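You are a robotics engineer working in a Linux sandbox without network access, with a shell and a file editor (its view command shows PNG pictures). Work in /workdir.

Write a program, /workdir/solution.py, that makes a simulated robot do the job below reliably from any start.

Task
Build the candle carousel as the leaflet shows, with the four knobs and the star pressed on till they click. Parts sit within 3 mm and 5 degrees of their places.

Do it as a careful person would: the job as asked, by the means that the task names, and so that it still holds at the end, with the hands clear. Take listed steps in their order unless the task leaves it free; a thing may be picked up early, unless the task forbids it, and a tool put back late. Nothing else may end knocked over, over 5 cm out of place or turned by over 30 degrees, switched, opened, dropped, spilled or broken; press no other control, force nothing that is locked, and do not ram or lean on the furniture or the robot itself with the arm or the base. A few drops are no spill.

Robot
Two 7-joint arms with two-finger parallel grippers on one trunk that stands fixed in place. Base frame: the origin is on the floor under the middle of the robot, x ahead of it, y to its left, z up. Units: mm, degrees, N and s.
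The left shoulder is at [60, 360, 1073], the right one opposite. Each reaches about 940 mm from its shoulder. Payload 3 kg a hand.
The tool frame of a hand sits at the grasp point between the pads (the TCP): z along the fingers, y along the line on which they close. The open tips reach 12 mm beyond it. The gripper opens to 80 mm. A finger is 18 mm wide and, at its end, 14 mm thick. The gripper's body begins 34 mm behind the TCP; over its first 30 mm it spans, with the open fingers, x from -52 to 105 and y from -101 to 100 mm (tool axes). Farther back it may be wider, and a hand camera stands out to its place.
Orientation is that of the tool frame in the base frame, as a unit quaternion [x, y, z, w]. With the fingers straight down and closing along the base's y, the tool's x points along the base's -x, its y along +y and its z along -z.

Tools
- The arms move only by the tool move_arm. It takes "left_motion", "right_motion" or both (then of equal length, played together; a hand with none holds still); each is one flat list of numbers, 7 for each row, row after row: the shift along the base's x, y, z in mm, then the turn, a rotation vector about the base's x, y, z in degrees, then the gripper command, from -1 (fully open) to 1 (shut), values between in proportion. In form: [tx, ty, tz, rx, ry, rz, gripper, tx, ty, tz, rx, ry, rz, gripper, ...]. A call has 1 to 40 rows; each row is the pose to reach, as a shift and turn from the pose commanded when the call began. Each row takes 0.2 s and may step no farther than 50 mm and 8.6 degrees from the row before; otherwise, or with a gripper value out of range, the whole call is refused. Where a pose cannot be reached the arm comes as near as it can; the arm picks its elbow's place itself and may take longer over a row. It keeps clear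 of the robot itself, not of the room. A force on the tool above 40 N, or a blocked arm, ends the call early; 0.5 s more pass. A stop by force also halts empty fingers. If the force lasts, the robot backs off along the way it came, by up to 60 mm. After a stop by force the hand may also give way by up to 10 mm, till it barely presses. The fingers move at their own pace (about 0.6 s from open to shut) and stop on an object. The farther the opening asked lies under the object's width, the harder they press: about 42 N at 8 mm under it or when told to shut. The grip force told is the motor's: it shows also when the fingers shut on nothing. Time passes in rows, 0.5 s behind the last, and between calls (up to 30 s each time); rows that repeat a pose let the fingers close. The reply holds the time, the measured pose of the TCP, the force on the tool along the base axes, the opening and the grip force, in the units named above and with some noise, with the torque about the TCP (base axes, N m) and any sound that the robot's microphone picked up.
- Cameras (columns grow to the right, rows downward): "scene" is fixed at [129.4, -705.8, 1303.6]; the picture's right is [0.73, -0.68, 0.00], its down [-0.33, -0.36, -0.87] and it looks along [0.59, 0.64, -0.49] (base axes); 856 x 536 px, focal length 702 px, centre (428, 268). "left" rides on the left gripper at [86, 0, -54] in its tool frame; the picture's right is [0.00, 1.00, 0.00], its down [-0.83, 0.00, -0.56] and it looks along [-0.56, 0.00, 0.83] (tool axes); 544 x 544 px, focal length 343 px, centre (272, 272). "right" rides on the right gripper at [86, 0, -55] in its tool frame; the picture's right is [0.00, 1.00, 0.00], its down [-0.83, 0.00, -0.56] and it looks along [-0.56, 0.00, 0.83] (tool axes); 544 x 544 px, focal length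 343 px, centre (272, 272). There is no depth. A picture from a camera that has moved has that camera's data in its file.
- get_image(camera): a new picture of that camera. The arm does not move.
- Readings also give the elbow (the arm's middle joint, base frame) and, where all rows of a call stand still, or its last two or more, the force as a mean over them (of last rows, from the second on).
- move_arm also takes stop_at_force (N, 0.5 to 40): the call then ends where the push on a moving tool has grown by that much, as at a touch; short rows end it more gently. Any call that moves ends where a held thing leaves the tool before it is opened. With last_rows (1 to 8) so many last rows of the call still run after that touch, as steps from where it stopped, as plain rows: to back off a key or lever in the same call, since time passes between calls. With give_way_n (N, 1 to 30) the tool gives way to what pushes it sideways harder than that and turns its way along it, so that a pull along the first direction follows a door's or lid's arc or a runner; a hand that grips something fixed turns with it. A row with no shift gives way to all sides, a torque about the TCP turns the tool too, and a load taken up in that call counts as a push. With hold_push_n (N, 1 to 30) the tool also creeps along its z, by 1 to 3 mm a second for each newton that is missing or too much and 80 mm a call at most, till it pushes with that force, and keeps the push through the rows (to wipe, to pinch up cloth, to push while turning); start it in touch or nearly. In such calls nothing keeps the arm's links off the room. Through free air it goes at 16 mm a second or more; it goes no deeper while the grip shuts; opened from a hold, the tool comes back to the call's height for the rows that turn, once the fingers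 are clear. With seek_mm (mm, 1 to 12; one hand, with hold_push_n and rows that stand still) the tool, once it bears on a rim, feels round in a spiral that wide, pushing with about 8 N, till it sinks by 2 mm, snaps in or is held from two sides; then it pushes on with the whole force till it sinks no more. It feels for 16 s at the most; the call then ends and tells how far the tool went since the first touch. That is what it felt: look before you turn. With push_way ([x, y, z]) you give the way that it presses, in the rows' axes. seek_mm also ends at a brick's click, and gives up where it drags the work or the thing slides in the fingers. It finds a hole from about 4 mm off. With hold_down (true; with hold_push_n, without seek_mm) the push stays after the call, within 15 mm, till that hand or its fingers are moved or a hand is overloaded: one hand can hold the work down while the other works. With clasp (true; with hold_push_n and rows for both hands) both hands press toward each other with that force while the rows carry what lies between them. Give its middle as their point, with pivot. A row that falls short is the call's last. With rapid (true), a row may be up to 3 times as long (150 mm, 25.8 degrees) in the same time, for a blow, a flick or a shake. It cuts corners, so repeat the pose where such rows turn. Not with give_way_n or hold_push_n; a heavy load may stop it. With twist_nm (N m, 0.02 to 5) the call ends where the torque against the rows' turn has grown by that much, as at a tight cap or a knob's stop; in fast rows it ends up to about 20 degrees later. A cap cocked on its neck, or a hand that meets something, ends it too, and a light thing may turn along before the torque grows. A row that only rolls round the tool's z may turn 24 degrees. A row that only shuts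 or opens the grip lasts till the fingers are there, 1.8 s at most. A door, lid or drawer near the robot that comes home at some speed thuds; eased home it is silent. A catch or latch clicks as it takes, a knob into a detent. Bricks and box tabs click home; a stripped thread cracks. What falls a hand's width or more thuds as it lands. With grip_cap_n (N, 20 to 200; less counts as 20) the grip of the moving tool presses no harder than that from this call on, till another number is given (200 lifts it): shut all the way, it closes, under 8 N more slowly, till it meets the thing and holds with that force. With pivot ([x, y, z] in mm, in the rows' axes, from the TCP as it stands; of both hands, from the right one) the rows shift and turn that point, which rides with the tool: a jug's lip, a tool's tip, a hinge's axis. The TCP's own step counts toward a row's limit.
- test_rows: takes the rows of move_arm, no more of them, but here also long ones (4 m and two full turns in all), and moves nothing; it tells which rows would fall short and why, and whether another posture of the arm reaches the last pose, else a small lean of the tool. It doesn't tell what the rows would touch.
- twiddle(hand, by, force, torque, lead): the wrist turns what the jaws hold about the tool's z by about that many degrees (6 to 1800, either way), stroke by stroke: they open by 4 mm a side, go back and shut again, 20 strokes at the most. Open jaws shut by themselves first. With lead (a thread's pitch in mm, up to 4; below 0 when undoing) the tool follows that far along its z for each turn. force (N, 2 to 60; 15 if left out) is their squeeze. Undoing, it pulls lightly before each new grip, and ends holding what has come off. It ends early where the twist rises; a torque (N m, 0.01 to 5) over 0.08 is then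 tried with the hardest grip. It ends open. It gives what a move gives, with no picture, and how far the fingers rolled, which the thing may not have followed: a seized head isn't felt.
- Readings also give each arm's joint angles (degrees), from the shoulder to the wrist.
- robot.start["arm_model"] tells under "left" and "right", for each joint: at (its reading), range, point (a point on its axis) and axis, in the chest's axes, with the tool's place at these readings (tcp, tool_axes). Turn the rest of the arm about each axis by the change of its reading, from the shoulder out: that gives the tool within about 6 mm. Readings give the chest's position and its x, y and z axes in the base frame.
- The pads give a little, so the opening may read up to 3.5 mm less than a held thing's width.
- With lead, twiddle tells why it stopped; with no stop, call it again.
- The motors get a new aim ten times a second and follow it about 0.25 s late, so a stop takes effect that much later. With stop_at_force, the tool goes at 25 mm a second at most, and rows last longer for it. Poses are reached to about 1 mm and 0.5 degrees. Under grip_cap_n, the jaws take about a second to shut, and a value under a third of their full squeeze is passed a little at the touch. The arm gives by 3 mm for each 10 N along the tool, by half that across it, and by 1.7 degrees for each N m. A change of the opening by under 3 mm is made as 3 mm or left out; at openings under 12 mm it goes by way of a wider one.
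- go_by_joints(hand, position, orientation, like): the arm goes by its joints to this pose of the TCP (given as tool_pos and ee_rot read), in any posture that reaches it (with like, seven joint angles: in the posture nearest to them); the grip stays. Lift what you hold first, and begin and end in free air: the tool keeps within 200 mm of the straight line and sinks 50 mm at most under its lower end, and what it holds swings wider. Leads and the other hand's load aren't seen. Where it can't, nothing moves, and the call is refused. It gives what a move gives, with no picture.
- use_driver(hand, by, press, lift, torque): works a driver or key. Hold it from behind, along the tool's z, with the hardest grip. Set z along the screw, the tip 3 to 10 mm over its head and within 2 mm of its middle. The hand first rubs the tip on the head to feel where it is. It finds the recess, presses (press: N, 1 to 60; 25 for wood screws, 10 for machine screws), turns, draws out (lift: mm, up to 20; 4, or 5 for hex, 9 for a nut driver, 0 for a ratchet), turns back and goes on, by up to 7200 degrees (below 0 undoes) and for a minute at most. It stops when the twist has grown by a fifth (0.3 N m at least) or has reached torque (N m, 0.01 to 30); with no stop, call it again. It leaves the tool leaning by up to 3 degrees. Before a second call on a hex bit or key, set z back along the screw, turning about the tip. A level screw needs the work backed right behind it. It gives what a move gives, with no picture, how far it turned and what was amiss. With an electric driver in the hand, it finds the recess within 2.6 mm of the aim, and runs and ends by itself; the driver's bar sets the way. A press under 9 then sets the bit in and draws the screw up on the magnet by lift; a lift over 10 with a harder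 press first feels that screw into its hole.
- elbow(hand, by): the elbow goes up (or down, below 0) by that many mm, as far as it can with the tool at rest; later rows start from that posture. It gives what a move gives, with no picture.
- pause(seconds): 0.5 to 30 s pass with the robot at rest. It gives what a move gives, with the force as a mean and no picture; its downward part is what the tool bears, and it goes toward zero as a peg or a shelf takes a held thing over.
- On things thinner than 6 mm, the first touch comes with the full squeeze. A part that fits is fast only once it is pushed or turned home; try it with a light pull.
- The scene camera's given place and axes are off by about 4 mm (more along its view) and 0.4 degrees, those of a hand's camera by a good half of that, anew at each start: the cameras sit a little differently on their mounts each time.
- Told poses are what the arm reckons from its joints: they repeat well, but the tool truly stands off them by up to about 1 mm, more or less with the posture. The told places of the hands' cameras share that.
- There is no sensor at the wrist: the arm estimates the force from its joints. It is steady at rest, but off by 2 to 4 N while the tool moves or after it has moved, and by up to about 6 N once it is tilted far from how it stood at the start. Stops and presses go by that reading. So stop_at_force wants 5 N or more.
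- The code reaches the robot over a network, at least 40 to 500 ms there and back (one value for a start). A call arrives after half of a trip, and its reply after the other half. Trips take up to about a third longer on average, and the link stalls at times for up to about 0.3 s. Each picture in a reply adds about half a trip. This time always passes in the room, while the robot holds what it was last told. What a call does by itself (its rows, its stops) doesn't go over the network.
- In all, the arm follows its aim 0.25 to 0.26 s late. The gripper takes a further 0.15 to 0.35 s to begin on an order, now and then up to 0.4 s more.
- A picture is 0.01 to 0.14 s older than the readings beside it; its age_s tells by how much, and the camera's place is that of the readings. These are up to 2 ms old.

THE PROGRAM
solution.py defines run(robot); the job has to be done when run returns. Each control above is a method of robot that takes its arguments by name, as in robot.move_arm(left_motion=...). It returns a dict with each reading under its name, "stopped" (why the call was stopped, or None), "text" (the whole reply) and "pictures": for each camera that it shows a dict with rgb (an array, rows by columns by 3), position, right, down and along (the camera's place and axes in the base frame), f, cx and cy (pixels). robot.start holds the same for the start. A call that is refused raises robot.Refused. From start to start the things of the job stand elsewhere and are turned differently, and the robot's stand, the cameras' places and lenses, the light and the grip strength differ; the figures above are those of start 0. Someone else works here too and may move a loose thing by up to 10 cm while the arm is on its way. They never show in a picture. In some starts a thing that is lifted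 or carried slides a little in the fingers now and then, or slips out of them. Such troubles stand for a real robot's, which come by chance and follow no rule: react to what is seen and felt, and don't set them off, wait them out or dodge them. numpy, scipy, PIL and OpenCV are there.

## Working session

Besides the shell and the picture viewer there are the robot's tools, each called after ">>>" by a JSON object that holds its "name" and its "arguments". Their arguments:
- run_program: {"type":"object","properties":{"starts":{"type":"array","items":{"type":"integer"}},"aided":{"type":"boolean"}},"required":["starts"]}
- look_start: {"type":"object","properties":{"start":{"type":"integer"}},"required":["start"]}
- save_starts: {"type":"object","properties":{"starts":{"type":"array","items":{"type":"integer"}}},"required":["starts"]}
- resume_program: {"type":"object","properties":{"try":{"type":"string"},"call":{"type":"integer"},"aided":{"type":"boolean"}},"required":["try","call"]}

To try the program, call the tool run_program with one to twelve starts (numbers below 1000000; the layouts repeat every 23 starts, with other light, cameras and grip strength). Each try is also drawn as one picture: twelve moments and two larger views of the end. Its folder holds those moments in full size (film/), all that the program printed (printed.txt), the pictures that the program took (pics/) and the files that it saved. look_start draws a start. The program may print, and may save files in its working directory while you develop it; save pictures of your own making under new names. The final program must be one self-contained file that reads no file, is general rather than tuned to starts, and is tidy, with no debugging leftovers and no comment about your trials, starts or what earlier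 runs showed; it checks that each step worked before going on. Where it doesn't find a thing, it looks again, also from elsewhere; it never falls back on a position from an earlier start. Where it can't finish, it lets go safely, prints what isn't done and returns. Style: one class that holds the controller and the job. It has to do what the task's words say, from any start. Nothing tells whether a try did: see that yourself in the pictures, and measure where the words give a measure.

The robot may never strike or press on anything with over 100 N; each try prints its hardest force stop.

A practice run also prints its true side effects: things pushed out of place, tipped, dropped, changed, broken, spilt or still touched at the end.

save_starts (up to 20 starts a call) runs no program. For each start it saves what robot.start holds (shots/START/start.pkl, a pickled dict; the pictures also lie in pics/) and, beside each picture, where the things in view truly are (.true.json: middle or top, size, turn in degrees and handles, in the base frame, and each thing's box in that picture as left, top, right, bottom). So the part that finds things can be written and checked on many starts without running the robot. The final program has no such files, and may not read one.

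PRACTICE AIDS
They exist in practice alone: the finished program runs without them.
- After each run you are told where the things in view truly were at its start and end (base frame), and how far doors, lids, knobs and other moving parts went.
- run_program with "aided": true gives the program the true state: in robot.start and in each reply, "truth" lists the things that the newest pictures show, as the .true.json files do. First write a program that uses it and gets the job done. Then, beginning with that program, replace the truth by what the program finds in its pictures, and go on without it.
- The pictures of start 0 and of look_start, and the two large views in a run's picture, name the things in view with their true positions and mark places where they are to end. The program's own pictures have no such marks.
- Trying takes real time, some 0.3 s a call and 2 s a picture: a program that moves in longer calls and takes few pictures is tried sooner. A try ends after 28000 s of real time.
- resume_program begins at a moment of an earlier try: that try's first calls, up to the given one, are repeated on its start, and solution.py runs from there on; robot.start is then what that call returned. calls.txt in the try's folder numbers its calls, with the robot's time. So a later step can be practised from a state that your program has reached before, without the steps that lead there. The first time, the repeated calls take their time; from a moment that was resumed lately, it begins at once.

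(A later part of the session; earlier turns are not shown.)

```bash
cd /workdir && cat src/a_head.py src/b_shapes.py src/c_parts.py
```

```text
"""Builds the candle carousel in the order of its leaflet.

Parts are found by colour in the hand cameras' pictures and measured by fitting their outlines.
Grasps and ways are chosen for clearance against a model of everything on the table.
Lengths are in mm, angles in degrees, and a pose is a 4 x 4 matrix.
"""
from copy import copy
from functools import lru_cache
from itertools import product
from types import SimpleNamespace as Record

import cv2
import numpy as np
from scipy import ndimage
from scipy.spatial.transform import Rotation

UP = np.array([0.0, 0.0, 1.0])


# ---------------------------------------------------------------- poses

def pose(place=(0, 0, 0), turn=(0, 0, 0)):
    """A pose from a place and a rotation vector (or rotation matrix)."""
    out = np.eye(4)
    out[:3, 3] = place
    out[:3, :3] = turn if np.ndim(turn) == 2 else cv2.Rodrigues(np.radians(np.array(turn, float)))[0]
    return out


def inverse(a):
    return np.linalg.inv(a)


def apply(a, points):
    return np.asarray(points, float) @ a[:3, :3].T + a[:3, 3]


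def shifted(a, by):
    return pose(a[:3, 3] + by, a[:3, :3])


def turn_of(matrix):
    return Rotation.from_matrix(matrix[:3, :3]).as_rotvec(degrees=True)


def unit(v):
    return v / np.maximum(np.linalg.norm(v, axis=-1, keepdims=True), 1e-9)


def length(v):
    return float(np.linalg.norm(v))


def angle(a, b):
    return float(np.degrees(np.arccos(np.clip(unit(a) @ unit(b), -1, 1))))


def heading(v):
    return float(np.degrees(np.arctan2(v[1], v[0])))


def toward(azimuth):
    return np.array([np.cos(np.radians(azimuth)), np.sin(np.radians(azimuth)), 0.0])


def wrap(degrees):
    return (degrees + 180) % 360 - 180


def swing(a, b):
    """The shortest rotation (as a vector) that takes direction a to b."""
    axis = np.cross(a, b)
    return unit(axis if length(axis) > 1e-6 else np.cross(a, [0.6, 0.8, 0.0])) * angle(a, b)


def set_upright(a):
    return pose(a[:3, 3], swing(a[:3, 2], UP)) @ pose(turn=a[:3, :3])


def standing(place, yaw=0.0):
    return pose(place, (0, 0, yaw))


# ---------------------------------------------------------------- shapes

CELL, RIM = 0.25, 12.0


def distance_table(outline):
    """Signed distances to a polygon on a grid, and the grid's corner."""
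    corner = outline.min(0) - RIM
    size = np.ceil((outline.max(0) + RIM - corner) / CELL).astype(int) + 1
    inside = np.zeros(size[::-1], np.uint8)
    cv2.fillPoly(inside, [np.round((outline - corner) / CELL * 16).astype(np.int32)], 1, shift=4)
    table = cv2.distanceTransform(1 - inside, cv2.DIST_L2, 5) - cv2.distanceTransform(inside, cv2.DIST_L2, 5)
    return (table + 1) * CELL, corner


def along(a, b, step):
    count = max(int(round(length(b - a) / step)), 1)
    return a + np.outer((np.arange(count) + 0.5) / count, b - a)


def edge_rows(points, tangent, side_a, side_b, span):
    """Edge samples: point, tangent, the normals of the two faces that meet there, length stood for."""
    columns = [np.broadcast_to(c, points.shape) for c in (points, tangent, side_a, side_b)]
    return np.column_stack(columns + [np.full(len(points), span)])


def lathe(profile, colour, at=(0, 0, 0), step=1.5):
    """A turned piece; profile lists (radius, height) from the bottom outward and up."""
    profile = np.array(profile, float)
    sides = unit(np.diff(profile, axis=0))
    normals = sides[:, ::-1] * [1, -1]

    def ring(radius, height, angles):
        return np.column_stack([radius * np.cos(angles), radius * np.sin(angles), np.full(len(angles), height)])

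    rows, skin = [], []
    for i, (a, b) in enumerate(zip(profile, profile[1:])):
        count = int(np.clip(2 * np.pi * max(a[0], b[0]) / step, 32, 240))
        angles, half = np.arange(count) * 2 * np.pi / count, np.pi / count
        if abs(sides[i, 1]) > 0.05:
            for point in along(a, b, step):
                rows.append(edge_rows(ring(*point, angles), ring(*sides[i], angles), ring(*normals[i], angles - half),
                                      ring(*normals[i], angles + half), min(length(b - a), step)))
        if i and normals[i - 1] @ sides[i] < 0:
            rows.append(edge_rows(ring(*a, angles), ring(1, 0, angles + np.pi / 2), ring(*normals[i - 1], angles),
                                  ring(*normals[i], angles), a[0] * 2 * half))
        spacing = 4.0 if profile[:, 0].max() < 30 else 7.0
        for point in along(a, b, spacing) if length(b - a) < 2 else np.vstack([along(a, b, spacing), b]):
            count = max(int(2 * np.pi * point[0] / spacing), 5)
            skin.append(ring(*point, np.arange(count) * 2 * np.pi / count))
    whole = np.vstack([profile, profile[::-1] * [-1, 1]]) if profile[0, 0] == 0 else profile
    return make_piece(rows, skin, whole, None, colour, pose(at))


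def plate(outline, low, high, colour, frame=None, step=1.5):
    """A flat piece; outline runs anticlockwise in its frame's x and y, low and high bound its z."""
    outline = np.array(outline, float)
    corners = np.column_stack([outline, np.zeros(len(outline))])
    sides = unit(np.roll(corners, -1, 0) - corners)
    normals = np.cross(sides, UP)
    rows, skin = [], []
    for i, (a, b) in enumerate(zip(corners, np.roll(corners, -1, 0))):
        for height, face in ((low, -UP), (high, UP)):
            points = along(a, b, step) + height * UP
            rows.append(edge_rows(points, sides[i], normals[i], face, length(b - a) / len(points)))
            skin.append(along(a, b, 5.0) + height * UP)
        if normals[i - 1] @ sides[i] < 0:
            rows.append(edge_rows(along(a + low * UP, a + high * UP, step), UP, normals[i - 1], normals[i], step))
    grid = np.mgrid[tuple(slice(a, b, 7.0) for a, b in zip(outline.min(0), outline.max(0)))].reshape(2, -1).T
    skin += [[[*p, high]] for p in grid if cv2.pointPolygonTest(outline.astype(np.float32), tuple(p), False) > 0]
    return make_piece(rows, skin, outline, (low, high), colour, np.eye(4) if frame is None else frame)


def make_piece(rows, skin, outline, bounds, colour, frame):
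    table, corner = distance_table(outline)
    return moved(Record(rows=np.vstack(rows), skin=np.vstack(skin), table=table, corner=corner, bounds=bounds,
                        colour=colour, into=np.eye(4)), frame)


def moved(piece, frame):
    rows = piece.rows.copy()
    rows[:, :12] = (rows[:, :12].reshape(-1, 3) @ frame[:3, :3].T).reshape(-1, 12)
    rows[:, :3] += frame[:3, 3]
    return Record(**dict(vars(piece), rows=rows, skin=apply(frame, piece.skin), into=piece.into @ inverse(frame)))


def make_shape(*pieces):
    """Joins pieces, leaving out flush seams and whatever lies inside another piece."""
    shape = Record(pieces=pieces)
    rows = np.vstack([np.column_stack([p.rows, np.full(len(p.rows), COLOURS.index(p.colour))]) for p in pieces])
    beyond = np.sort([distance(shape, rows[:, :3] + 0.8 * rows[:, k:k + 3]) for k in (6, 9)], axis=0)
    seam = (abs(beyond[0]) < 0.3) & (beyond[1] > 0.3)
    rows = rows[(distance(shape, rows[:, :3]) > -0.4) & ~seam]
    skin = np.vstack([p.skin for p in pieces])
    shape.skin = skin[distance(shape, skin) > -0.4]
    shape.point, shape.tangent, shape.side_a, shape.side_b = rows[:, :12].reshape(-1, 4, 3).transpose(1, 0, 2).copy()
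    shape.span, shape.colour = rows[:, 12], rows[:, 13].astype(int)
    shape.sharp = (shape.side_a * shape.side_b).sum(1) < 0.85
    shape.middle = (skin.min(0) + skin.max(0)) / 2
    shape.radius = np.linalg.norm(skin - shape.middle, axis=1).max() + 1
    return shape


def distance(shape, points):
    """Signed distance from points in the shape's frame to its surface."""
    best = np.full(len(points), 1e3)
    for piece in shape.pieces:
        local = apply(piece.into, points)
        flat = local[:, :2] if piece.bounds else np.column_stack([np.hypot(local[:, 0], local[:, 1]), local[:, 2]])
        cells = (flat - piece.corner) / CELL
        kept = np.clip(np.round(cells), 0, np.array(piece.table.shape[::-1]) - 1).astype(int)
        beyond = np.hypot(*(cells - kept).T) * CELL
        here = piece.table[kept[:, 1], kept[:, 0]] + np.where(beyond > CELL, 0.7 * beyond, 0)
        if piece.bounds:
            here = np.maximum(here, np.maximum(piece.bounds[0] - local[:, 2], local[:, 2] - piece.bounds[1]))
        best = np.minimum(best, here)
    return best


def hidden(shape, points, eye, margin):
    """Which points the shape hides from the eye (all in the shape's frame)."""
    way = unit(eye - points)
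    nearest = ((shape.middle - points) * way).sum(1)
    room = shape.radius ** 2 - ((shape.middle - points) ** 2).sum(1) + nearest ** 2
    half = np.sqrt(np.maximum(room, 0))
    gone, end = np.maximum(nearest - half, 0.8), np.minimum(nearest + half, np.linalg.norm(eye - points, axis=1))
    out = np.zeros(len(points), bool)
    live = np.flatnonzero(gone < end)
    for count in range(30):
        if not len(live):
            break
        gap = distance(shape, points[live] + gone[live, None] * way[live])
        out[live[gap < margin]] = True
        gone[live] += np.maximum(gap, 1.0 + 0.15 * count)
        live = live[(gap >= margin) & (gone[live] < end[live])]
    return out


def arc(centre, radius, first, last, count):
    angles = np.radians(np.linspace(first, last, count))
    return [(centre[0] + radius * np.cos(a), centre[1] + radius * np.sin(a)) for a in angles]


def tube(inner, outer, low, high, colour, at=(0, 0, 0)):
    return lathe([(inner, low), (outer, low), (outer, high), (inner, high)] + [(inner, low)] * (inner > 0), colour, at)


# ---------------------------------------------------------------- the parts and the hand

TABLE, MAT = 740.0, 8.0

# Middle and half width of each colour in saturation, hue and brightness.
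TONES = {
    "any": ((0, 0, 0), (99, 99, 99)),
    "red": ((1.00, -0.80, 4.0), (0.60, 0.52, 9.0)),
    "green": ((-0.03, 0.72, 4.0), (0.32, 0.45, 9.0)),
    "white": ((0.06, 0.06, 5.3), (0.22, 0.16, 0.7)),
    "steel": ((0.10, 0.06, 4.5), (0.32, 0.20, 9.0)),
    "dark": ((0.07, 0.05, 3.5), (0.40, 0.30, 1.1)),
    "wood": ((0.56, 0.21, 4.5), (0.15, 0.14, 9.0)),
    "brass": ((1.55, 0.73, 4.5), (0.88, 0.45, 9.0)),
    "brown": ((0.55, -0.05, 4.0), (0.28, 0.15, 9.0)),
    "blue": ((-0.34, 0.08, 4.0), (0.20, 0.18, 9.0)),
    "table": ((0.76, 0.25, 4.5), (0.20, 0.15, 9.0)),
}
COLOURS = list(TONES)

PILLAR_RING, CANDLE_RING, PEG_RING = 70.7, 82.0, 33.2


def base_shape():
    disc = lathe([(0, 0), (101, 0), (101, 16), (99, 18), (0, 18)], "brown")
    bush = [(0, 18), (11.75, 18), (11.75, 36), (4.8, 36), (3.3, 34.5), (3.3, 19), (0, 19)]
    socket = [(0, 18), (12, 18), (12, 33.5), (5.8, 33.5), (4.3, 32), (4.3, 18.5), (0, 18.5)]
    cup = [(0, 18), (16, 18), (16, 20), (10.3, 20), (10.3, 34.5), (8.3, 34.5), (7.3, 33.5), (7.3, 20), (0, 20)]
    return make_shape(disc, lathe(bush, "brass"),
                      *[lathe(socket, "red", PILLAR_RING * toward(45 + 90 * k)) for k in range(4)],
                      *[lathe(cup, "brass", CANDLE_RING * toward(90 * k)) for k in range(4)])


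def spindle_shape():
    shaft = [(0, 0), (2, 0), (3, 1), (3, 16), (4, 16), (4, 131), (2.7, 132), (2.7, 164.5), (1.5, 166), (0, 166)]
    return make_shape(tube(0, 11, 16, 22, "brass"), lathe(shaft, "steel"))


def turntable_shape():
    peg = [(0, 6), (3, 6), (3, 16), (2, 17), (0, 17)]
    return make_shape(lathe([(4.5, 1.5), (6, 0), (48.6, 0), (48.6, 6), (4.5, 6)], "white"), tube(4.5, 10, 6, 26, "wood"),
                      *[lathe(peg, "wood", PEG_RING * toward(120 * k)) for k in range(3)])


def tree_shape():
    trunk = [(0, 11), (3.4, 11), (3.4, 1.2), (4.6, 0), (8.8, 0), (8.8, 13), (0, 13)]
    crown = [(0, 13), (12.5, 13), (12.5, 23), (7, 25.5), (10, 25.5), (10, 33), (3.75, 37), (7.4, 37), (0.4, 54), (0, 54)]
    return make_shape(lathe(crown, "green"), lathe(trunk, "brown"))


def candle_shape():
    return make_shape(lathe([(0, 0), (6, 0), (7, 1), (7, 53.5), (3, 60), (0, 60)], "red"))


def pillar_shape():
    return make_shape(lathe([(0, 0), (3, 0), (4, 1), (4, 14), (9, 14), (9, 24), (6, 27.25), (8.5, 31), (6, 34.5),
                             (9, 50), (8.25, 66), (6, 82), (8.5, 86), (6, 90), (9, 93), (9, 109), (4, 109), (4, 127),
                             (3, 128), (0, 128)], "wood"))


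def brace_shape():
    arm = [(10, -7.5), (64, -7.5), (64, 7.5), (10, 7.5)]
    return make_shape(tube(4.8, 14, 0, 16, "red"),
                      *[tube(4.4, 11.5, 0, 8, "red", PILLAR_RING * toward(90 * k)) for k in range(4)],
                      *[plate(arm, 0, 8, "red", standing((0, 0, 0), 90 * k)) for k in range(4)])


def knob_shape():
    dome = [(9.6 * np.cos(a), 10.3 + 10.6 * np.sin(a)) for a in np.radians(np.arange(0, 90, 15))]
    return make_shape(lathe([(0, 9), (4.3, 9), (4.3, 1.2), (5.4, 0), (9.6, 0), *dome, (0, 20.9)], "wood"))


def fan_shape():
    blade = [(10, -3), (79.7, -16.2), (82.5, -13.5), (82.5, 13.5), (79.7, 16.2), (10, 3)]
    return make_shape(tube(2.8, 11.5, 0, 22, "wood"),
                      *[plate(blade, -1, 1, "wood", standing((0, 0, 12.2), 36 * k) @ pose(turn=(20, 0, 0)))
                        for k in range(10)])


def star_shape():
    """Its middle is that of the plate, about which it looks nearly the same in five turns."""
    points = [(6.8 if k % 2 else 15.5) * toward(90 + 36 * k)[:2] for k in range(10)]
    shape = make_shape(lathe([(0, 9), (2.9, 9), (2.9, 1.2), (4.1, 0), (7.3, 0), (7.8, 0.5), (7.8, 12.7), (0, 18)], "brass"),
                       plate(points, -1.9, 1.9, "brass", pose((0, 0, 24), (90, 0, 0))))
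    shape.middle, shape.radius = 24 * UP, 26.0
    return shape


def grip(at, width, dip, turns=24, azimuths=(0,), tilts=(-45, -32, -20, -10, 0, 10, 18, 25, 30, 34), asides=(0,), price=0):
    """A way to hold a part: the point between the pads, the width there, how far below it the fingers reach, in how
    many like places round the part it is found, the ways in which the fingers may point, and how far off the point."""
    return Record(at=np.array(at, float), width=width, dips=np.atleast_1d(dip), turns=turns, azimuths=azimuths,
                  tilts=tilts, asides=asides, price=price)


def crosswise(height, width, dip, turns=24, **more):
    """A grip on the sides of a lying part."""
    return grip((0, 0, height), width, dip, turns, (90, 270), **more)


def lengthwise(long, dip, turns=24):
    """A grip on the ends of a lying part, to get it away from an edge that it has rolled against."""
    return grip((0, 0, long / 2), long, dip, turns, (0, 180), (-15, 0, 15), (0, -4, 4), 3)


def part(shape, host, seats, entry, upright, lying=(), tilts=(0,), period=0, lean=2.0, topples=None, holder=None,
         yaws=24, clicks=False, rocks=False):
    """A kind of part.

    host: the kind that it goes on. seats: its places on the base (for trees, on the turntable).
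    entry: how far it goes down from where it meets the host. upright, lying: its grips. tilts: how it may rest.
    period: the turn after which it looks the same (0 if round). lean: how far it may lean when upright.
    topples: the lean up to which it rights itself (None if it cannot stand). holder: the cup that it comes in.
    yaws: in how many turns it may sit in its seat. rocks: whether it rocks out of its seat if let go leaning."""
    return Record(shape=shape, host=host, seats=seats, entry=entry, upright=upright, lying=lying, tilts=tilts,
                  period=period, lean=lean, topples=topples, holder=holder, yaws=yaws, clicks=clicks, rocks=rocks,
                  pushes=(20, 30) if clicks else (13,))


def ring_of(count, radius, height, first=0.0):
    return [pose(radius * toward(first + 360 * k / count) + height * UP) for k in range(count)]


def holder_shape(radius, height, bore):
    return make_shape(tube(bore, radius, -2, height - 2, "table"))


PARTS = {
    "base": part(base_shape(), None, [np.eye(4)], 0, grip((0, 0, 29), 23.5, 8, 4, (0, 22, 45, 67)), period=90, lean=0.02),
    "spindle": part(spindle_shape(), "base", ring_of(1, 0, 20), 16, grip((0, 0, 145), 5.4, 10), [crosswise(115, 8, 3)],
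                    (0, 93), holder=holder_shape(10, 16, 3.5)),
    "turntable": part(turntable_shape(), "spindle", ring_of(1, 0, 42), 144,
                      grip((PEG_RING, 0, 12), 6, 4.5, 3, (150, 165, 180, 195, 210)), period=120, lean=8, topples=0),
    "tree": part(tree_shape(), "turntable", ring_of(3, PEG_RING, 6), 11, grip((0, 0, 18), 25, 4),
                 [crosswise(20, 25, (10, 7, 3)), lengthwise(54, 8)], (0, 92), topples=8),
    "candle": part(candle_shape(), "base", ring_of(4, CANDLE_RING, 21), 14, grip((0, 0, 44), 14, 9),
                   [crosswise(42, 14, 5.5), lengthwise(60, 5)], (0, 90), topples=0, holder=holder_shape(14, 14, 7.5)),
    "pillar": part(pillar_shape(), "base", ring_of(4, PILLAR_RING, 20, 45), 14, grip((0, 0, 101), 18, 8),
                   [crosswise(101, 18, 7), crosswise(54, 18, 7, price=2), crosswise(19, 18, 7, price=4)],
                   (0, 90), holder=holder_shape(11, 16, 4.5), rocks=True),
    "brace": part(brace_shape(), "pillar", [standing((0, 0, 129), 45)], 60, grip((42, 0, 4), 15, (10, 6, 2.5), 4, (0, 180)),
                  period=90, lean=6, topples=0, yaws=4),
    "knob": part(knob_shape(), "brace", ring_of(4, PILLAR_RING, 137, 45), 11, grip((0, 0, 6), 19, 4.3),
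                 [crosswise(11, 19, (8.3, 4.5)), lengthwise(21, 7)], (0, 28, 90, 152, 180), topples=16, clicks=True),
    "fan": part(fan_shape(), "spindle", ring_of(1, 0, 154), 33, grip((0, 0, 19), 23, 2.5, 10, (0, 18)),
                period=36, lean=6, topples=0),
    "star": part(star_shape(), "fan", ring_of(1, 0, 176.5), 11, grip((0, 0, 26), 3.8, 7, 2, asides=(0, -5, 5)),
                 [crosswise(29, 29.5, 2.5, 1, price=2), crosswise(0.5, 15.6, (9, 5.5), 1, tilts=(-20, -10, 0, 10, 20)),
                  crosswise(3, 15.6, 6, 1, tilts=(-45, -32, 32)), lengthwise(39.5, 3.5, 1)],
                 (0, 103.3, -75.5), period=180, topples=18, clicks=True),
}

DOWN = pose(turn=(0, 180, 0))
CAMERA = pose((85.7, 0, -54), (0, -34.24, 0)) @ pose(turn=(0, 0, 90))


def pad_edges(opening):
    """The straight edges of both finger pads that the hand's camera sees, in the tool frame."""
    rows = []
    for side in (1, -1):
        for a, b, out in (((8.7, 9, 10.0), (8.7, 3, 10.0), UP), ((10.16, 9.3, -5), (10.16, 9.3, 7), (0, side, 0)),
                          ((6, 7.98, -6.46), (-7, 7.98, -6.46), (0, side, 0)),
                          ((-8.7, 9.5, -5.33), (-8.7, 3, -5.33), (-1, 0, 0))):
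            a, b = (np.add(end, (0, opening / 2, 0)) * (1, side, 1) for end in (a, b))
            eye, out = unit(CAMERA[:3, 3] - a), 0.1 * np.array(out)
            rows.append(edge_rows(along(a, b, 0.7), unit(b - a), out + eye, out - eye, 0.7))
    rows = np.vstack(rows)
    return Record(pieces=(), point=rows[:, :3], tangent=rows[:, 3:6], side_a=rows[:, 6:9], side_b=rows[:, 9:12],
                  span=rows[:, 12], colour=np.full(len(rows), COLOURS.index("dark")), sharp=np.ones(len(rows), bool))


@lru_cache(None)
def fingers(opening):
    """Both fingers in the tool frame."""
    pad, shank = [(0, -7), (15, -7), (14, 12), (0, 12)], [(7, -7), (17, -40), (29, -40), (15, -7)]
    frame = pose(turn=[[0, 0, 1], [1, 0, 0], [0, 1, 0]])
    return make_shape(*[plate(np.add(outline, (opening / 2, 0))[::side] * (side, 1), -10.5, 10.5, "any", frame)
                        for side in (1, -1) for outline in (pad, shank)])
```

```bash
cd /workdir && cat src/d_vision.py src/e_search.py
```

```text
# ---------------------------------------------------------------- pictures

def project(view, points):
    local = apply(view.into, points)
    return view.centre + view.f * local[..., :2] / np.maximum(local[..., 2:], 1.0)


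def rays(view, pixels):
    flat = (np.asarray(pixels, float) - view.centre) / view.f
    return unit(np.concatenate([flat, np.ones(flat.shape[:-1] + (1,))], -1) @ view.pose[:3, :3].T)


def on_level(view, pixels, height):
    way = rays(view, pixels)
    return view.pose[:3, 3] + way * (height - view.pose[2, 3]) / np.minimum(way[..., 2:], -1e-3)


def sample(image, pixels):
    grid = pixels.reshape(-1, 2).astype(np.float32)
    padded = np.pad(grid, ((0, -len(grid) % 512), (0, 0))).reshape(-1, 512, 2)
    values = cv2.remap(image, padded, None, cv2.INTER_LINEAR, borderMode=cv2.BORDER_REPLICATE)
    return values.reshape((-1,) + image.shape[2:])[:len(grid)].reshape(pixels.shape[:-1] + image.shape[2:])


def in_frame(view, pixels, margin=3):
    return ((pixels > margin) & (pixels < np.array(view.rgb.shape[1::-1]) - 1 - margin)).all(-1)


def tones(rgb):
    """Saturation, hue and brightness, on a scale that the exposure does not change."""
    red, green, blue = cv2.split(np.log(cv2.GaussianBlur(rgb.astype(np.float32), (0, 0), 1.0) + 6))
    return red - blue, 2 * green - red - blue, (red + green + blue) / 3


def colour_balance(views):
    """A camera's colour cast and gain, from the table and the mats in its views."""
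    ground = np.mgrid[600:880:4, -480:540:4, TABLE:TABLE + 1].reshape(3, -1).T
    seen = np.vstack([sample(cv2.merge(tones(view.rgb)[:2]), pixels[sample(view.free, pixels) * in_frame(view, pixels) > 0])
                      for view in views for pixels in [project(view, ground)]])
    table, mat = (np.median(seen[abs(seen[:, 0] - np.percentile(seen[:, 0], p)) < 0.1], axis=0) for p in (80, 8))
    for _ in range(4):
        table, mat = (np.median(seen[np.abs(seen - middle).max(1) < 0.15], axis=0) for middle in (table, mat))
    return Record(table=table, gain=1.05 / np.clip(table[0] - mat[0], 0.8, 1.35))


def add_colours(view, balance):
    """Gives the view a map for each colour: how well each pixel matches it, from 0 to 1."""
    saturation, hue, brightness = tones(view.rgb)
    seen = (0.73 + (saturation - float(balance.table[0])) * float(balance.gain),
            0.25 + (hue - float(balance.table[1])) * float(balance.gain), brightness)
    view.colours = np.array([1 / (1 + sum(((s - m) / w) ** 2 for s, m, w in zip(seen, *tone)) ** 2)
                             for tone in TONES.values()], np.float32)


def told_pose(picture):
    left, _, right = np.linalg.svd(np.column_stack([picture["right"], picture["down"], picture["along"]]))
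    return pose(picture["position"], left @ right)


def make_view(picture, camera, tool, opening):
    """A hand camera's picture with the poses of camera and tool."""
    red, green, blue = cv2.split(np.log(cv2.GaussianBlur(picture["rgb"].astype(np.float32), (0, 0), 0.7) + 25))
    view = Record(rgb=picture["rgb"], pose=camera, into=inverse(camera), tool=tool, f=picture["f"], colours=None,
                  centre=np.array([picture["cx"], picture["cy"]]) - 0.5, free=np.ones(red.shape, np.float32),
                  contrast=cv2.merge([(red + green + blue) / 3, 1.6 * (red - green), 1.6 * (green - blue)]),
                  blockers=[(fingers(round(opening)), tool)])
    for finger in view.blockers[0][0].pieces:
        corners = np.round(project(view, apply(tool, finger.skin))).astype(np.int32)
        cv2.fillConvexPoly(view.free, cv2.convexHull(corners), 0)
    return view


def visible_edges(shape, where, view, others=(), most=260):
    """The shape's edge samples that the view should show: index, and whether each is on the outline."""
    eye = apply(inverse(where), view.pose[:3, 3])
    sight = eye - shape.point
    front_a, front_b = (shape.side_a * sight).sum(1) > 0, (shape.side_b * sight).sum(1) > 0
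    outline = front_a != front_b
    index = np.flatnonzero(outline | (front_a & front_b & shape.sharp))
    index = index[in_frame(view, project(view, apply(where, shape.point[index])))]
    share = max(len(index) / (2 * most), 1)
    index = index[(np.arange(len(index)) * 0.618034 % 1) * share < 1]
    if shape.pieces:
        index = index[~hidden(shape, shape.point[index], eye, -0.3)]
    for other, place in list(others) + view.blockers:
        into = inverse(place)
        index = index[~hidden(other, apply(into @ where, shape.point[index]), apply(into, view.pose[:3, 3]), 0.3)]
    return Record(index=index, outline=outline[index], share=share)


def match_edges(shape, where, view, edges, reach, pivot):
    """Looks across each edge sample for the picture's edge: its offset in pixels, the trust in it, the
    offset's change with a shift and turn of the shape, and the length of edge (pixels) that the sample stands for."""
    index, turn = edges.index, where[:3, :3]
    points = apply(where, shape.point[index])
    sight = points - view.pose[:3, 3]
    outward = (shape.side_a[index] + shape.side_b[index]) @ turn.T
    tangent = shape.tangent[index] @ turn.T
    across = np.cross(tangent, sight)
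    across *= np.where((across * outward).sum(1) < 0, -1, 1)[:, None]
    across = np.where(shape.sharp[index, None], across, np.cross(sight, np.cross(outward, sight)))
    across = across @ view.pose[:3, :3]
    across /= np.maximum(np.hypot(across[:, 0], across[:, 1]), 1e-9)[:, None]
    normal, depth = across[:, :2], sight @ view.pose[:3, 2]
    pull = across @ view.pose[:3, :3].T * (view.f / depth)[:, None]
    slope = np.column_stack([pull, np.radians(np.cross(points - pivot, pull))])

    steps = np.arange(-np.ceil(2.2 * reach) - 1.5, np.ceil(2.2 * reach) + 1.6, 0.5 if reach < 3 else 1.0)
    spots = project(view, points)[:, None] + steps[:, None] * normal[:, None]
    side = normal[:, None, ::-1] * [0.7, -0.7]
    seen = sample(view.contrast, spots + side) + sample(view.contrast, spots - side)
    strength = np.linalg.norm(seen[:, 2:] - seen[:, :-2], axis=2) / (4 * (steps[1] - steps[0]))
    before, here, after = strength[:, :-2], strength[:, 1:-1], strength[:, 2:]
    offset = steps[2:-2] + (steps[1] - steps[0]) * np.clip(
        0.5 * (before - after) / np.minimum(before - 2 * here + after, -1e-6), -0.5, 0.5)
    weight = ((here >= before) & (here > after)) * here ** 2 / (here ** 2 + 0.045 ** 2)
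    if view.colours is not None:
        inner = np.clip(np.round(spots[:, 2:-2] - 2 * normal[:, None]).astype(int), 0,
                        np.array(view.rgb.shape[1::-1]) - 1)
        weight *= 0.15 + 0.85 * view.colours[shape.colour[index, None], inner[..., 1], inner[..., 0]]
    weight *= np.exp(-0.5 * (offset / reach) ** 2)
    keen = weight ** 2 * np.sqrt(here)
    offset = (keen * offset).sum(1) / (keen.sum(1) + 1e-12)
    extent = shape.span[index] * view.f / depth * np.linalg.norm(np.cross(tangent, unit(sight)), axis=1)
    return offset, weight.max(1), slope, extent * edges.share * np.where(edges.outline, 1.0, 0.6)


def fit(shape, start, views, slack, others=(), reaches=(5, 3, 1.8, 1.0), pivot=None, axes=None, prior=None):
    """Fits the shape's edges to the views. slack: how far it may shift along and turn about the given axes.
    Gives the pose, the share of its edges that were found, a score, and the doubt left in the six figures."""
    prior = start if prior is None else prior
    pivot = shape.middle if pivot is None else np.array(pivot, float)
    frame = np.kron(np.eye(2), np.eye(3) if axes is None else axes)
    stiff = np.zeros((7, 7))
    stiff[:6, :6], stiff[6, 6] = frame @ np.diag(1 / np.square(np.array(slack, float))) @ frame.T, 1 / 0.25 ** 2
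    where, bleed, normal = start, 0.0, stiff
    found = total = 0.0
    for stage, reach in enumerate(reaches):
        if stage != len(reaches) - 1 or not stage:
            edges = [visible_edges(shape, where, view, others) for view in views]
        for _ in range(3):
            centre = apply(where, pivot)
            away = np.r_[centre - apply(prior, pivot), turn_of(where[:3, :3] @ prior[:3, :3].T), bleed]
            normal, pull, found, total = stiff.copy(), -stiff @ away, 0.0, 0.0
            for view, seen in zip(views, edges):
                if len(seen.index):
                    offset, trust, slope, extent = match_edges(shape, where, view, seen, reach, centre)
                    slope = np.column_stack([slope, seen.outline])
                    weight = trust * extent / (8 * (0.2 + 0.25 * reach) ** 2)
                    normal += slope.T @ (slope * weight[:, None])
                    pull += slope.T @ (weight * (offset - bleed * seen.outline))
                    found, total = found + trust @ extent, total + extent.sum()
            step = np.linalg.solve(normal, pull)
            where = pose(centre + step[:3], step[3:6]) @ pose(-centre) @ where
            bleed += step[6]
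    doubt = np.sqrt(np.diag(frame.T @ np.linalg.inv(normal)[:6, :6] @ frame))
    return Record(pose=where, share=found / max(total, 30.0), score=found - 0.3 * total, seen=total, doubt=doubt)


def camera_mount(pictures):
    """Where a hand's camera truly sits in the tool frame, from how it sees the open finger pads."""
    views, pads = [make_view(picture, CAMERA, np.eye(4), 80) for picture in pictures], pad_edges(80)
    shifts = np.mgrid[-8:8.1:0.8, -8:8.1:0.8, -8:8.1:0.8].reshape(3, -1).T
    outward, score = 0.6 * unit(pads.side_a + pads.side_b)[::4], 0
    for view in views:
        view.blockers = []
        outside, inside = (sample(view.contrast[..., 0], project(view, pads.point[::4] + shifts[:, None] + side))
                           for side in (outward, -outward))
        score += np.clip(outside - inside, -0.2, 0.4).sum(1)
    result = fit(pads, pose(shifts[score.argmax()]), views, (3, 3, 3, 0.15, 0.15, 0.15), reaches=(3, 1.5, 1.0),
                 pivot=CAMERA[:3, 3], prior=np.eye(4))
    return pose(turn=(0, -0.25, 0)) @ inverse(result.pose) @ CAMERA


# ---------------------------------------------------------------- finding things

VOXEL = 3.0
SEARCH_BOX = np.array([[500, -600, TABLE - 1], [960, 680, TABLE + 20]])


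def box_around(point, reach, top=SEARCH_BOX[1, 2]):
    return np.array([[*(point[:2] - reach), SEARCH_BOX[0, 2]], [*(point[:2] + reach), top]])


def unexplained(view, known, colour):
    """The view's pixels that show neither the fingers nor this colour on any of the known (shape, pose) pairs."""
    free = view.free.copy()
    for shape, where in known:
        for piece in shape.pieces:
            points = apply(where, piece.skin if piece.colour == colour else np.zeros((0, 3)))
            for pixel, depth in zip(project(view, points), apply(view.into, points)[:, 2]):
                if depth > 30 and abs(pixel).max() < 2000:
                    cv2.circle(free, (int(pixel[0]), int(pixel[1])), int(view.f / depth * 4.8) + 1, 0, -1)
    return free


def lens_of(view):
    return np.array([[view.f, 0, view.centre[0]], [0, view.f, view.centre[1]], [0, 0, 1]]) @ view.into[:3]


def stain(view, known, colour, power=1):
    """For each pixel: how well it has a colour that the known parts do not explain, and whether it counts."""
    mask = unexplained(view, known, colour)
    return cv2.merge([view.colours[COLOURS.index(colour)] ** power * mask, mask])


def colour_volume(views, known, colour, low, size, step=VOXEL):
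    """For each cell of a box (indexed z, y, x), how well the views agree that it has the colour."""
    total = np.zeros((*size[::-1], 2), np.float32)
    for view in views:
        image = stain(view, known, colour)
        for k, layer in enumerate(total):
            warp = lens_of(view) @ [[step, 0, low[0]], [0, step, low[1]], [0, 0, low[2] + k * step], [0, 0, 1]]
            layer += cv2.warpPerspective(image, warp, layer.shape[1::-1], flags=cv2.INTER_LINEAR | cv2.WARP_INVERSE_MAP)
    return total[..., 0] / np.maximum(total[..., 1], 1.5)


def resting(shape, tilt, roll=0):
    """The shape rolled about its axis and tipped over, with its middle over the origin and its lowest point on it.
    A tilt below 0 puts it on its edge."""
    tipped = pose(turn=(tilt, 0, 0)) @ standing(-shape.middle * UP, roll + 90 * (tilt < 0))
    return shifted(tipped, -apply(tipped, shape.skin)[:, 2].min() * UP)


@lru_cache(None)
def probes(kind, tilt, count, depth=0.8):
    """For each colour of a resting part: points that should have it, and points beside them that should not."""
    shape = PARTS[kind].shape
    where = resting(shape, tilt)
    skin = apply(where, shape.skin)
    grid = np.mgrid[tuple(slice(a, b, 2.0) for a, b in zip(skin.min(0) - (9, 9, -2), skin.max(0) + (9, 9, 0)))]
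    grid, out = np.moveaxis(grid, 0, -1), {}
    for colour in dict.fromkeys(piece.colour for piece in shape.pieces):
        pieces = Record(pieces=[piece for piece in shape.pieces if piece.colour == colour])
        gap = distance(pieces, apply(inverse(where), grid.reshape(-1, 3))).reshape(grid.shape[:3])
        inside, beside = grid[gap < -depth], grid[(gap < 8) & (gap.min(2, keepdims=True) > 3.5)]
        out[colour] = [points[np.random.default_rng(0).choice(len(points), count)] for points in (inside, beside)]
    return out


def rests(kind, tilts, step):
    """The ways in which a part may rest: tilt and yaw, in steps that move its ends by about step mm."""
    this = PARTS[kind]
    for tilt in tilts:
        period = 360 if tilt % 180 else this.period
        count = max(int(np.radians(period) * min(this.shape.radius, 60) / step), 1)
        yield from ((tilt, yaw) for yaw in np.arange(count) * period / count)


def search(kind, tilts, views, known, low, high, most):
    """Likely poses of a part whose foot lies in a box, by its colours alone: (score, pose), the best first."""
    shape = PARTS[kind].shape
    edge, count = int(shape.radius / VOXEL) + 5, 60 if shape.radius > 40 else 30
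    low = np.array(low, float) - VOXEL * np.array([edge, edge, 0])
    levels = int((high[2] - low[2]) / VOXEL) + 1
    tall = max(apply(resting(shape, tilt), shape.skin)[:, 2].max() for tilt in (0, *tilts))
    size = np.r_[((high[:2] - low[:2]) / VOXEL).astype(int) + edge, levels + int(tall / VOXEL) + 4]
    volumes = {colour: colour_volume(views, known, colour, low, size).ravel() for colour in probes(kind, 0, count)}
    strides = np.array([1, size[0], size[0] * size[1]])
    everywhere = np.mgrid[edge:size[0] - edge, edge:size[1] - edge, :levels].reshape(3, -1).T @ strides
    main = next(iter(volumes))
    stained = np.flatnonzero(volumes[main] > 0.4)
    allowed = np.zeros(size.prod(), bool)
    allowed[everywhere] = True
    found = []
    for tilt, yaw in rests(kind, tilts, 8.0):
        turn = standing((0, 0, 0), yaw)
        offsets = {colour: [np.round(apply(turn, points) / VOXEL).astype(int) @ strides for points in pair]
                   for colour, pair in probes(kind, tilt, count).items()}
        cells = np.unique(np.concatenate([stained - offset for offset in offsets[main][0][:3]]))
        cells = cells[allowed[np.clip(cells, 0, len(allowed) - 1)]]
        cells = cells[volumes[main][cells[:, None] + offsets[main][0][:10]].mean(1) > 0.35]
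        score = np.mean([volumes[colour][cells[:, None] + inside].mean(1) - volumes[colour][cells[:, None] + beside].mean(1)
                         for colour, (inside, beside) in offsets.items()], axis=0)
        places = low + VOXEL * np.column_stack(np.unravel_index(cells, size[::-1])[::-1])
        found += [(score[i], standing(places[i], yaw) @ resting(shape, tilt)) for i in peaks(score, places, most)]
    middles = np.array([apply(where, shape.middle) for _, where in found]).reshape(-1, 3)
    return [found[i] for i in peaks(np.array([score for score, _ in found]), middles, most)]


def search_askew(kind, views, known, place):
    """Likely poses of a flat part that leans on the carousel: random poses, of which the best are varied less and less."""
    shape, dice = PARTS[kind].shape, np.random.default_rng(0)
    pairs = {colour: np.vstack(pair) - resting(shape, 0)[:3, 3] for colour, pair in probes(kind, 0, 100, 0.1).items()}
    stains = {colour: [stain(view, known, colour, 2) for view in views] for colour in pairs}

    def match(poses, colour):
        points, total = spread(poses, pairs[colour]), 0
        for view, image in zip(views, stains[colour]):
            lens = lens_of(view).astype(np.float32)
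            seen = points @ lens[:, :3].T + lens[:, 3]
            total += cv2.remap(image, seen[..., :2] / np.maximum(seen[..., 2:], 1), None, cv2.INTER_LINEAR)
        total = total.reshape(len(poses), 2, 100, 2).sum(2)
        return total[..., 0] / np.maximum(total[..., 1], 200) @ (1, -1)

    middles = place + dice.uniform((-110, -110, 20), (110, 110, 185), (30000, 3))
    turns = Rotation.from_rotvec(dice.normal(0, 0.3, middles.shape) * (1, 1, 0))
    turns *= Rotation.from_rotvec(dice.uniform(0, 2 * np.pi, (len(turns), 1)) * UP)
    for reach in (0, 14, 12, 10, 8, 6, 4, 3, 2):
        steps = reach * dice.random((len(turns), 1)) * dice.normal(size=(2, *middles.shape))
        middles, turns = middles + steps[0], Rotation.from_rotvec(steps[1] / 60) * turns
        poses = np.tile(np.eye(4), (len(turns), 1, 1))
        poses[:, :3, :3], poses[:, :3, 3] = turns.as_matrix(), middles - turns.apply(shape.middle)
        score = np.mean([match(poses, colour) for colour in pairs], axis=0)
        found = [(score[i], poses[i]) for i in peaks(score, middles, 4)]
        best = np.repeat(np.argsort(-score)[:400], 60)
        middles, turns = middles[best], turns[best]
    return found


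def peaks(score, places, most):
    """The indices of the best scores, none of them close to a better one."""
    score, out = score.copy(), []
    while len(out) < most and len(score) and score.max() > 0.08:
        out.append(score.argmax())
        score[np.hypot(*(places - places[out[-1]])[:, :2].T) < 14] = 0
    return out


def measure(kind, start, views, others, shift=6.0, reaches=(5, 3, 1.8, 1.0)):
    """Fits a resting part from a pose near its own."""
    this, upright = PARTS[kind], abs(start[2, 2]) > 0.9
    lean = this.lean if upright else 12.0
    spin = 15.0 if this.period else 0.01
    return fit(this.shape, start, views, (shift, shift, shift, lean, lean, spin), others, reaches, axes=start[:3, :3])


def sinking(shape, where, floor):
    """How deep a pose lies in the floor: the least and the most that the floor's steps leave open."""
    points = apply(where, shape.skin)
    under = np.array([floor[cells(points + 4 * toward(azimuth))] for azimuth in range(0, 360, 90)])
    return (under.min(0) - points[:, 2]).max(), (under.max(0) - points[:, 2]).max()


def unrest(shape, where, floor):
    """From 0 to 1: how far a pose is from resting on the floor, neither sunk into it nor floating."""
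    least, most = sinking(shape, where, floor)
    return float(np.clip((max(least, -most - 1) - 2) / 4, 0, 1))


def rested(kind, where, floor):
    """A pose that nearly rests on the floor, made to rest on it. On level ground a part takes one of its known tilts."""
    shape, tipped = PARTS[kind].shape, angle(where[:3, 2], UP)
    least, most = sinking(shape, where, floor)
    excess = min((tipped - abs(tilt) for tilt in PARTS[kind].tilts), key=abs)
    if least == most and abs(excess) < 6:
        middle = apply(where, shape.middle)
        where = pose(middle, excess * unit(swing(where[:3, 2], UP))) @ pose(-middle) @ where
        least, _ = sinking(shape, where, floor)
    return shifted(where, least * UP) if -2.5 < least < 4 else where


def settle(kind, tilts, near, views, others, floor):
    """Tries every way in which a part may rest about where a pose is, and keeps the one that fits best."""
    shape, tries = PARTS[kind].shape, []
    middle = apply(near, shape.middle)
    foot = np.r_[middle[:2], apply(near, shape.skin)[:, 2].min()]
    scale = max(max(view.f / length(view.pose[:3, 3] - middle) for view in views), 1.3)

    def merit(result):
        return result.score - 0.2 * result.seen * unrest(shape, result.pose, floor)

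    for start in [near] + [standing(foot, yaw) @ resting(shape, tilt) for tilt, yaw in rests(kind, tilts, 10.0)]:
        tries.append(measure(kind, start, views, others, reaches=(2.8 * scale, 1.3 * scale)))
    best = sorted(tries, key=merit)[-5:]
    return max((measure(kind, result.pose, views, others, reaches=(3, 1.8, 1.0)) for result in best), key=merit)


def measure_closely(kind, start, views, others, floor):
    this = PARTS[kind]
    others = beside(others, apply(start, this.shape.middle))
    if this.topples:
        return settle(kind, this.tilts, start, views, others, floor)
    return measure(kind, start, views, others, reaches=(8, 5, 3, 1.8, 1.0))


def overlaps(shape, where, others):
    """Whether a shape lies in one of the others, or is one of them."""
    for other, place in others:
        gap = distance(other, apply(inverse(place) @ where, shape.skin))
        if (gap < 1.5).mean() > 0.4 or (distance(shape, apply(inverse(where) @ place, other.skin)) < -2.5).sum() > 2:
            return True
        if (gap < -3).mean() > 0.03:
            return True
    return False


def best_views(views, point, most):
    """The nearest of the views that have the point in their picture."""
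    pixels = [project(view, point) for view in views]
    views = [view for view, pixel in zip(views, pixels) if in_frame(view, pixel, 10) and sample(view.free, pixel) > 0.5]
    return sorted(views, key=lambda view: length(view.pose[:3, 3] - point))[:most]


def beside(others, point, reach=150.0):
    return [(shape, where) for shape, where in others if length(apply(where, shape.middle) - point) < shape.radius + reach]


def on_table(ground, point):
    """Whether a point is over the table and in front of the leaflet."""
    return cv2.dilate(ground.table.astype(np.uint8), disc(5))[cells(point)] and ground.floor[cells(point)] <= TABLE + 2 * MAT


def confirm(kind, tilts, candidates, views, known, ground, floor, count):
    """Those candidates of a search whose edges fit and that are none of the known (shape, pose) pairs, the surest first."""
    shape, fitted, found = PARTS[kind].shape, [], []
    for colour_score, where in candidates:
        middle = apply(where, shape.middle)
        sure = [(shape, result.pose) for result in fitted if result.trust > 1.2]
        near, others = best_views(views, middle, 4), beside(list(known) + sure, middle)
        if len(sure) == count or not near or not on_table(ground, middle) or overlaps(shape, where, others):
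            continue
        if len(tilts) > 1 or kind == "turntable":
            result = settle(kind, tilts, where, near, others, floor)
        else:
            result = measure(kind, where, near, others, reaches=(8, 5, 3, 1.8, 1.0))
        result.trust = result.share + colour_score - 0.2 * unrest(shape, result.pose, floor)
        if result.share > 0.22 and result.trust > 0.6 and not overlaps(shape, result.pose, others):
            fitted.append(result)
    for result in sorted(fitted, key=lambda result: -result.trust):
        if not overlaps(shape, result.pose, [(shape, other.pose) for other in found]):
            found.append(result)
    return found


def find(kind, tilts, views, known, ground, floor, count, box=SEARCH_BOX):
    """Parts of a kind that rest in a box over the table."""
    return confirm(kind, tilts, search(kind, tilts, views, known, *box, 2 * count + 4), views, known, ground, floor, count)


def find_fallen(kind, views, known, ground, floor, place):
    """Parts of a kind that have come to lie anyhow on the carousel at a place."""
    if PARTS[kind].lying:
        return find(kind, (0, 25, 60, 90, 120, 155), views, known, ground, floor, 1, box_around(place, 125, TABLE + 185))
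    return confirm(kind, (0,), search_askew(kind, views, known, place), views, known, ground, floor, 1)
```

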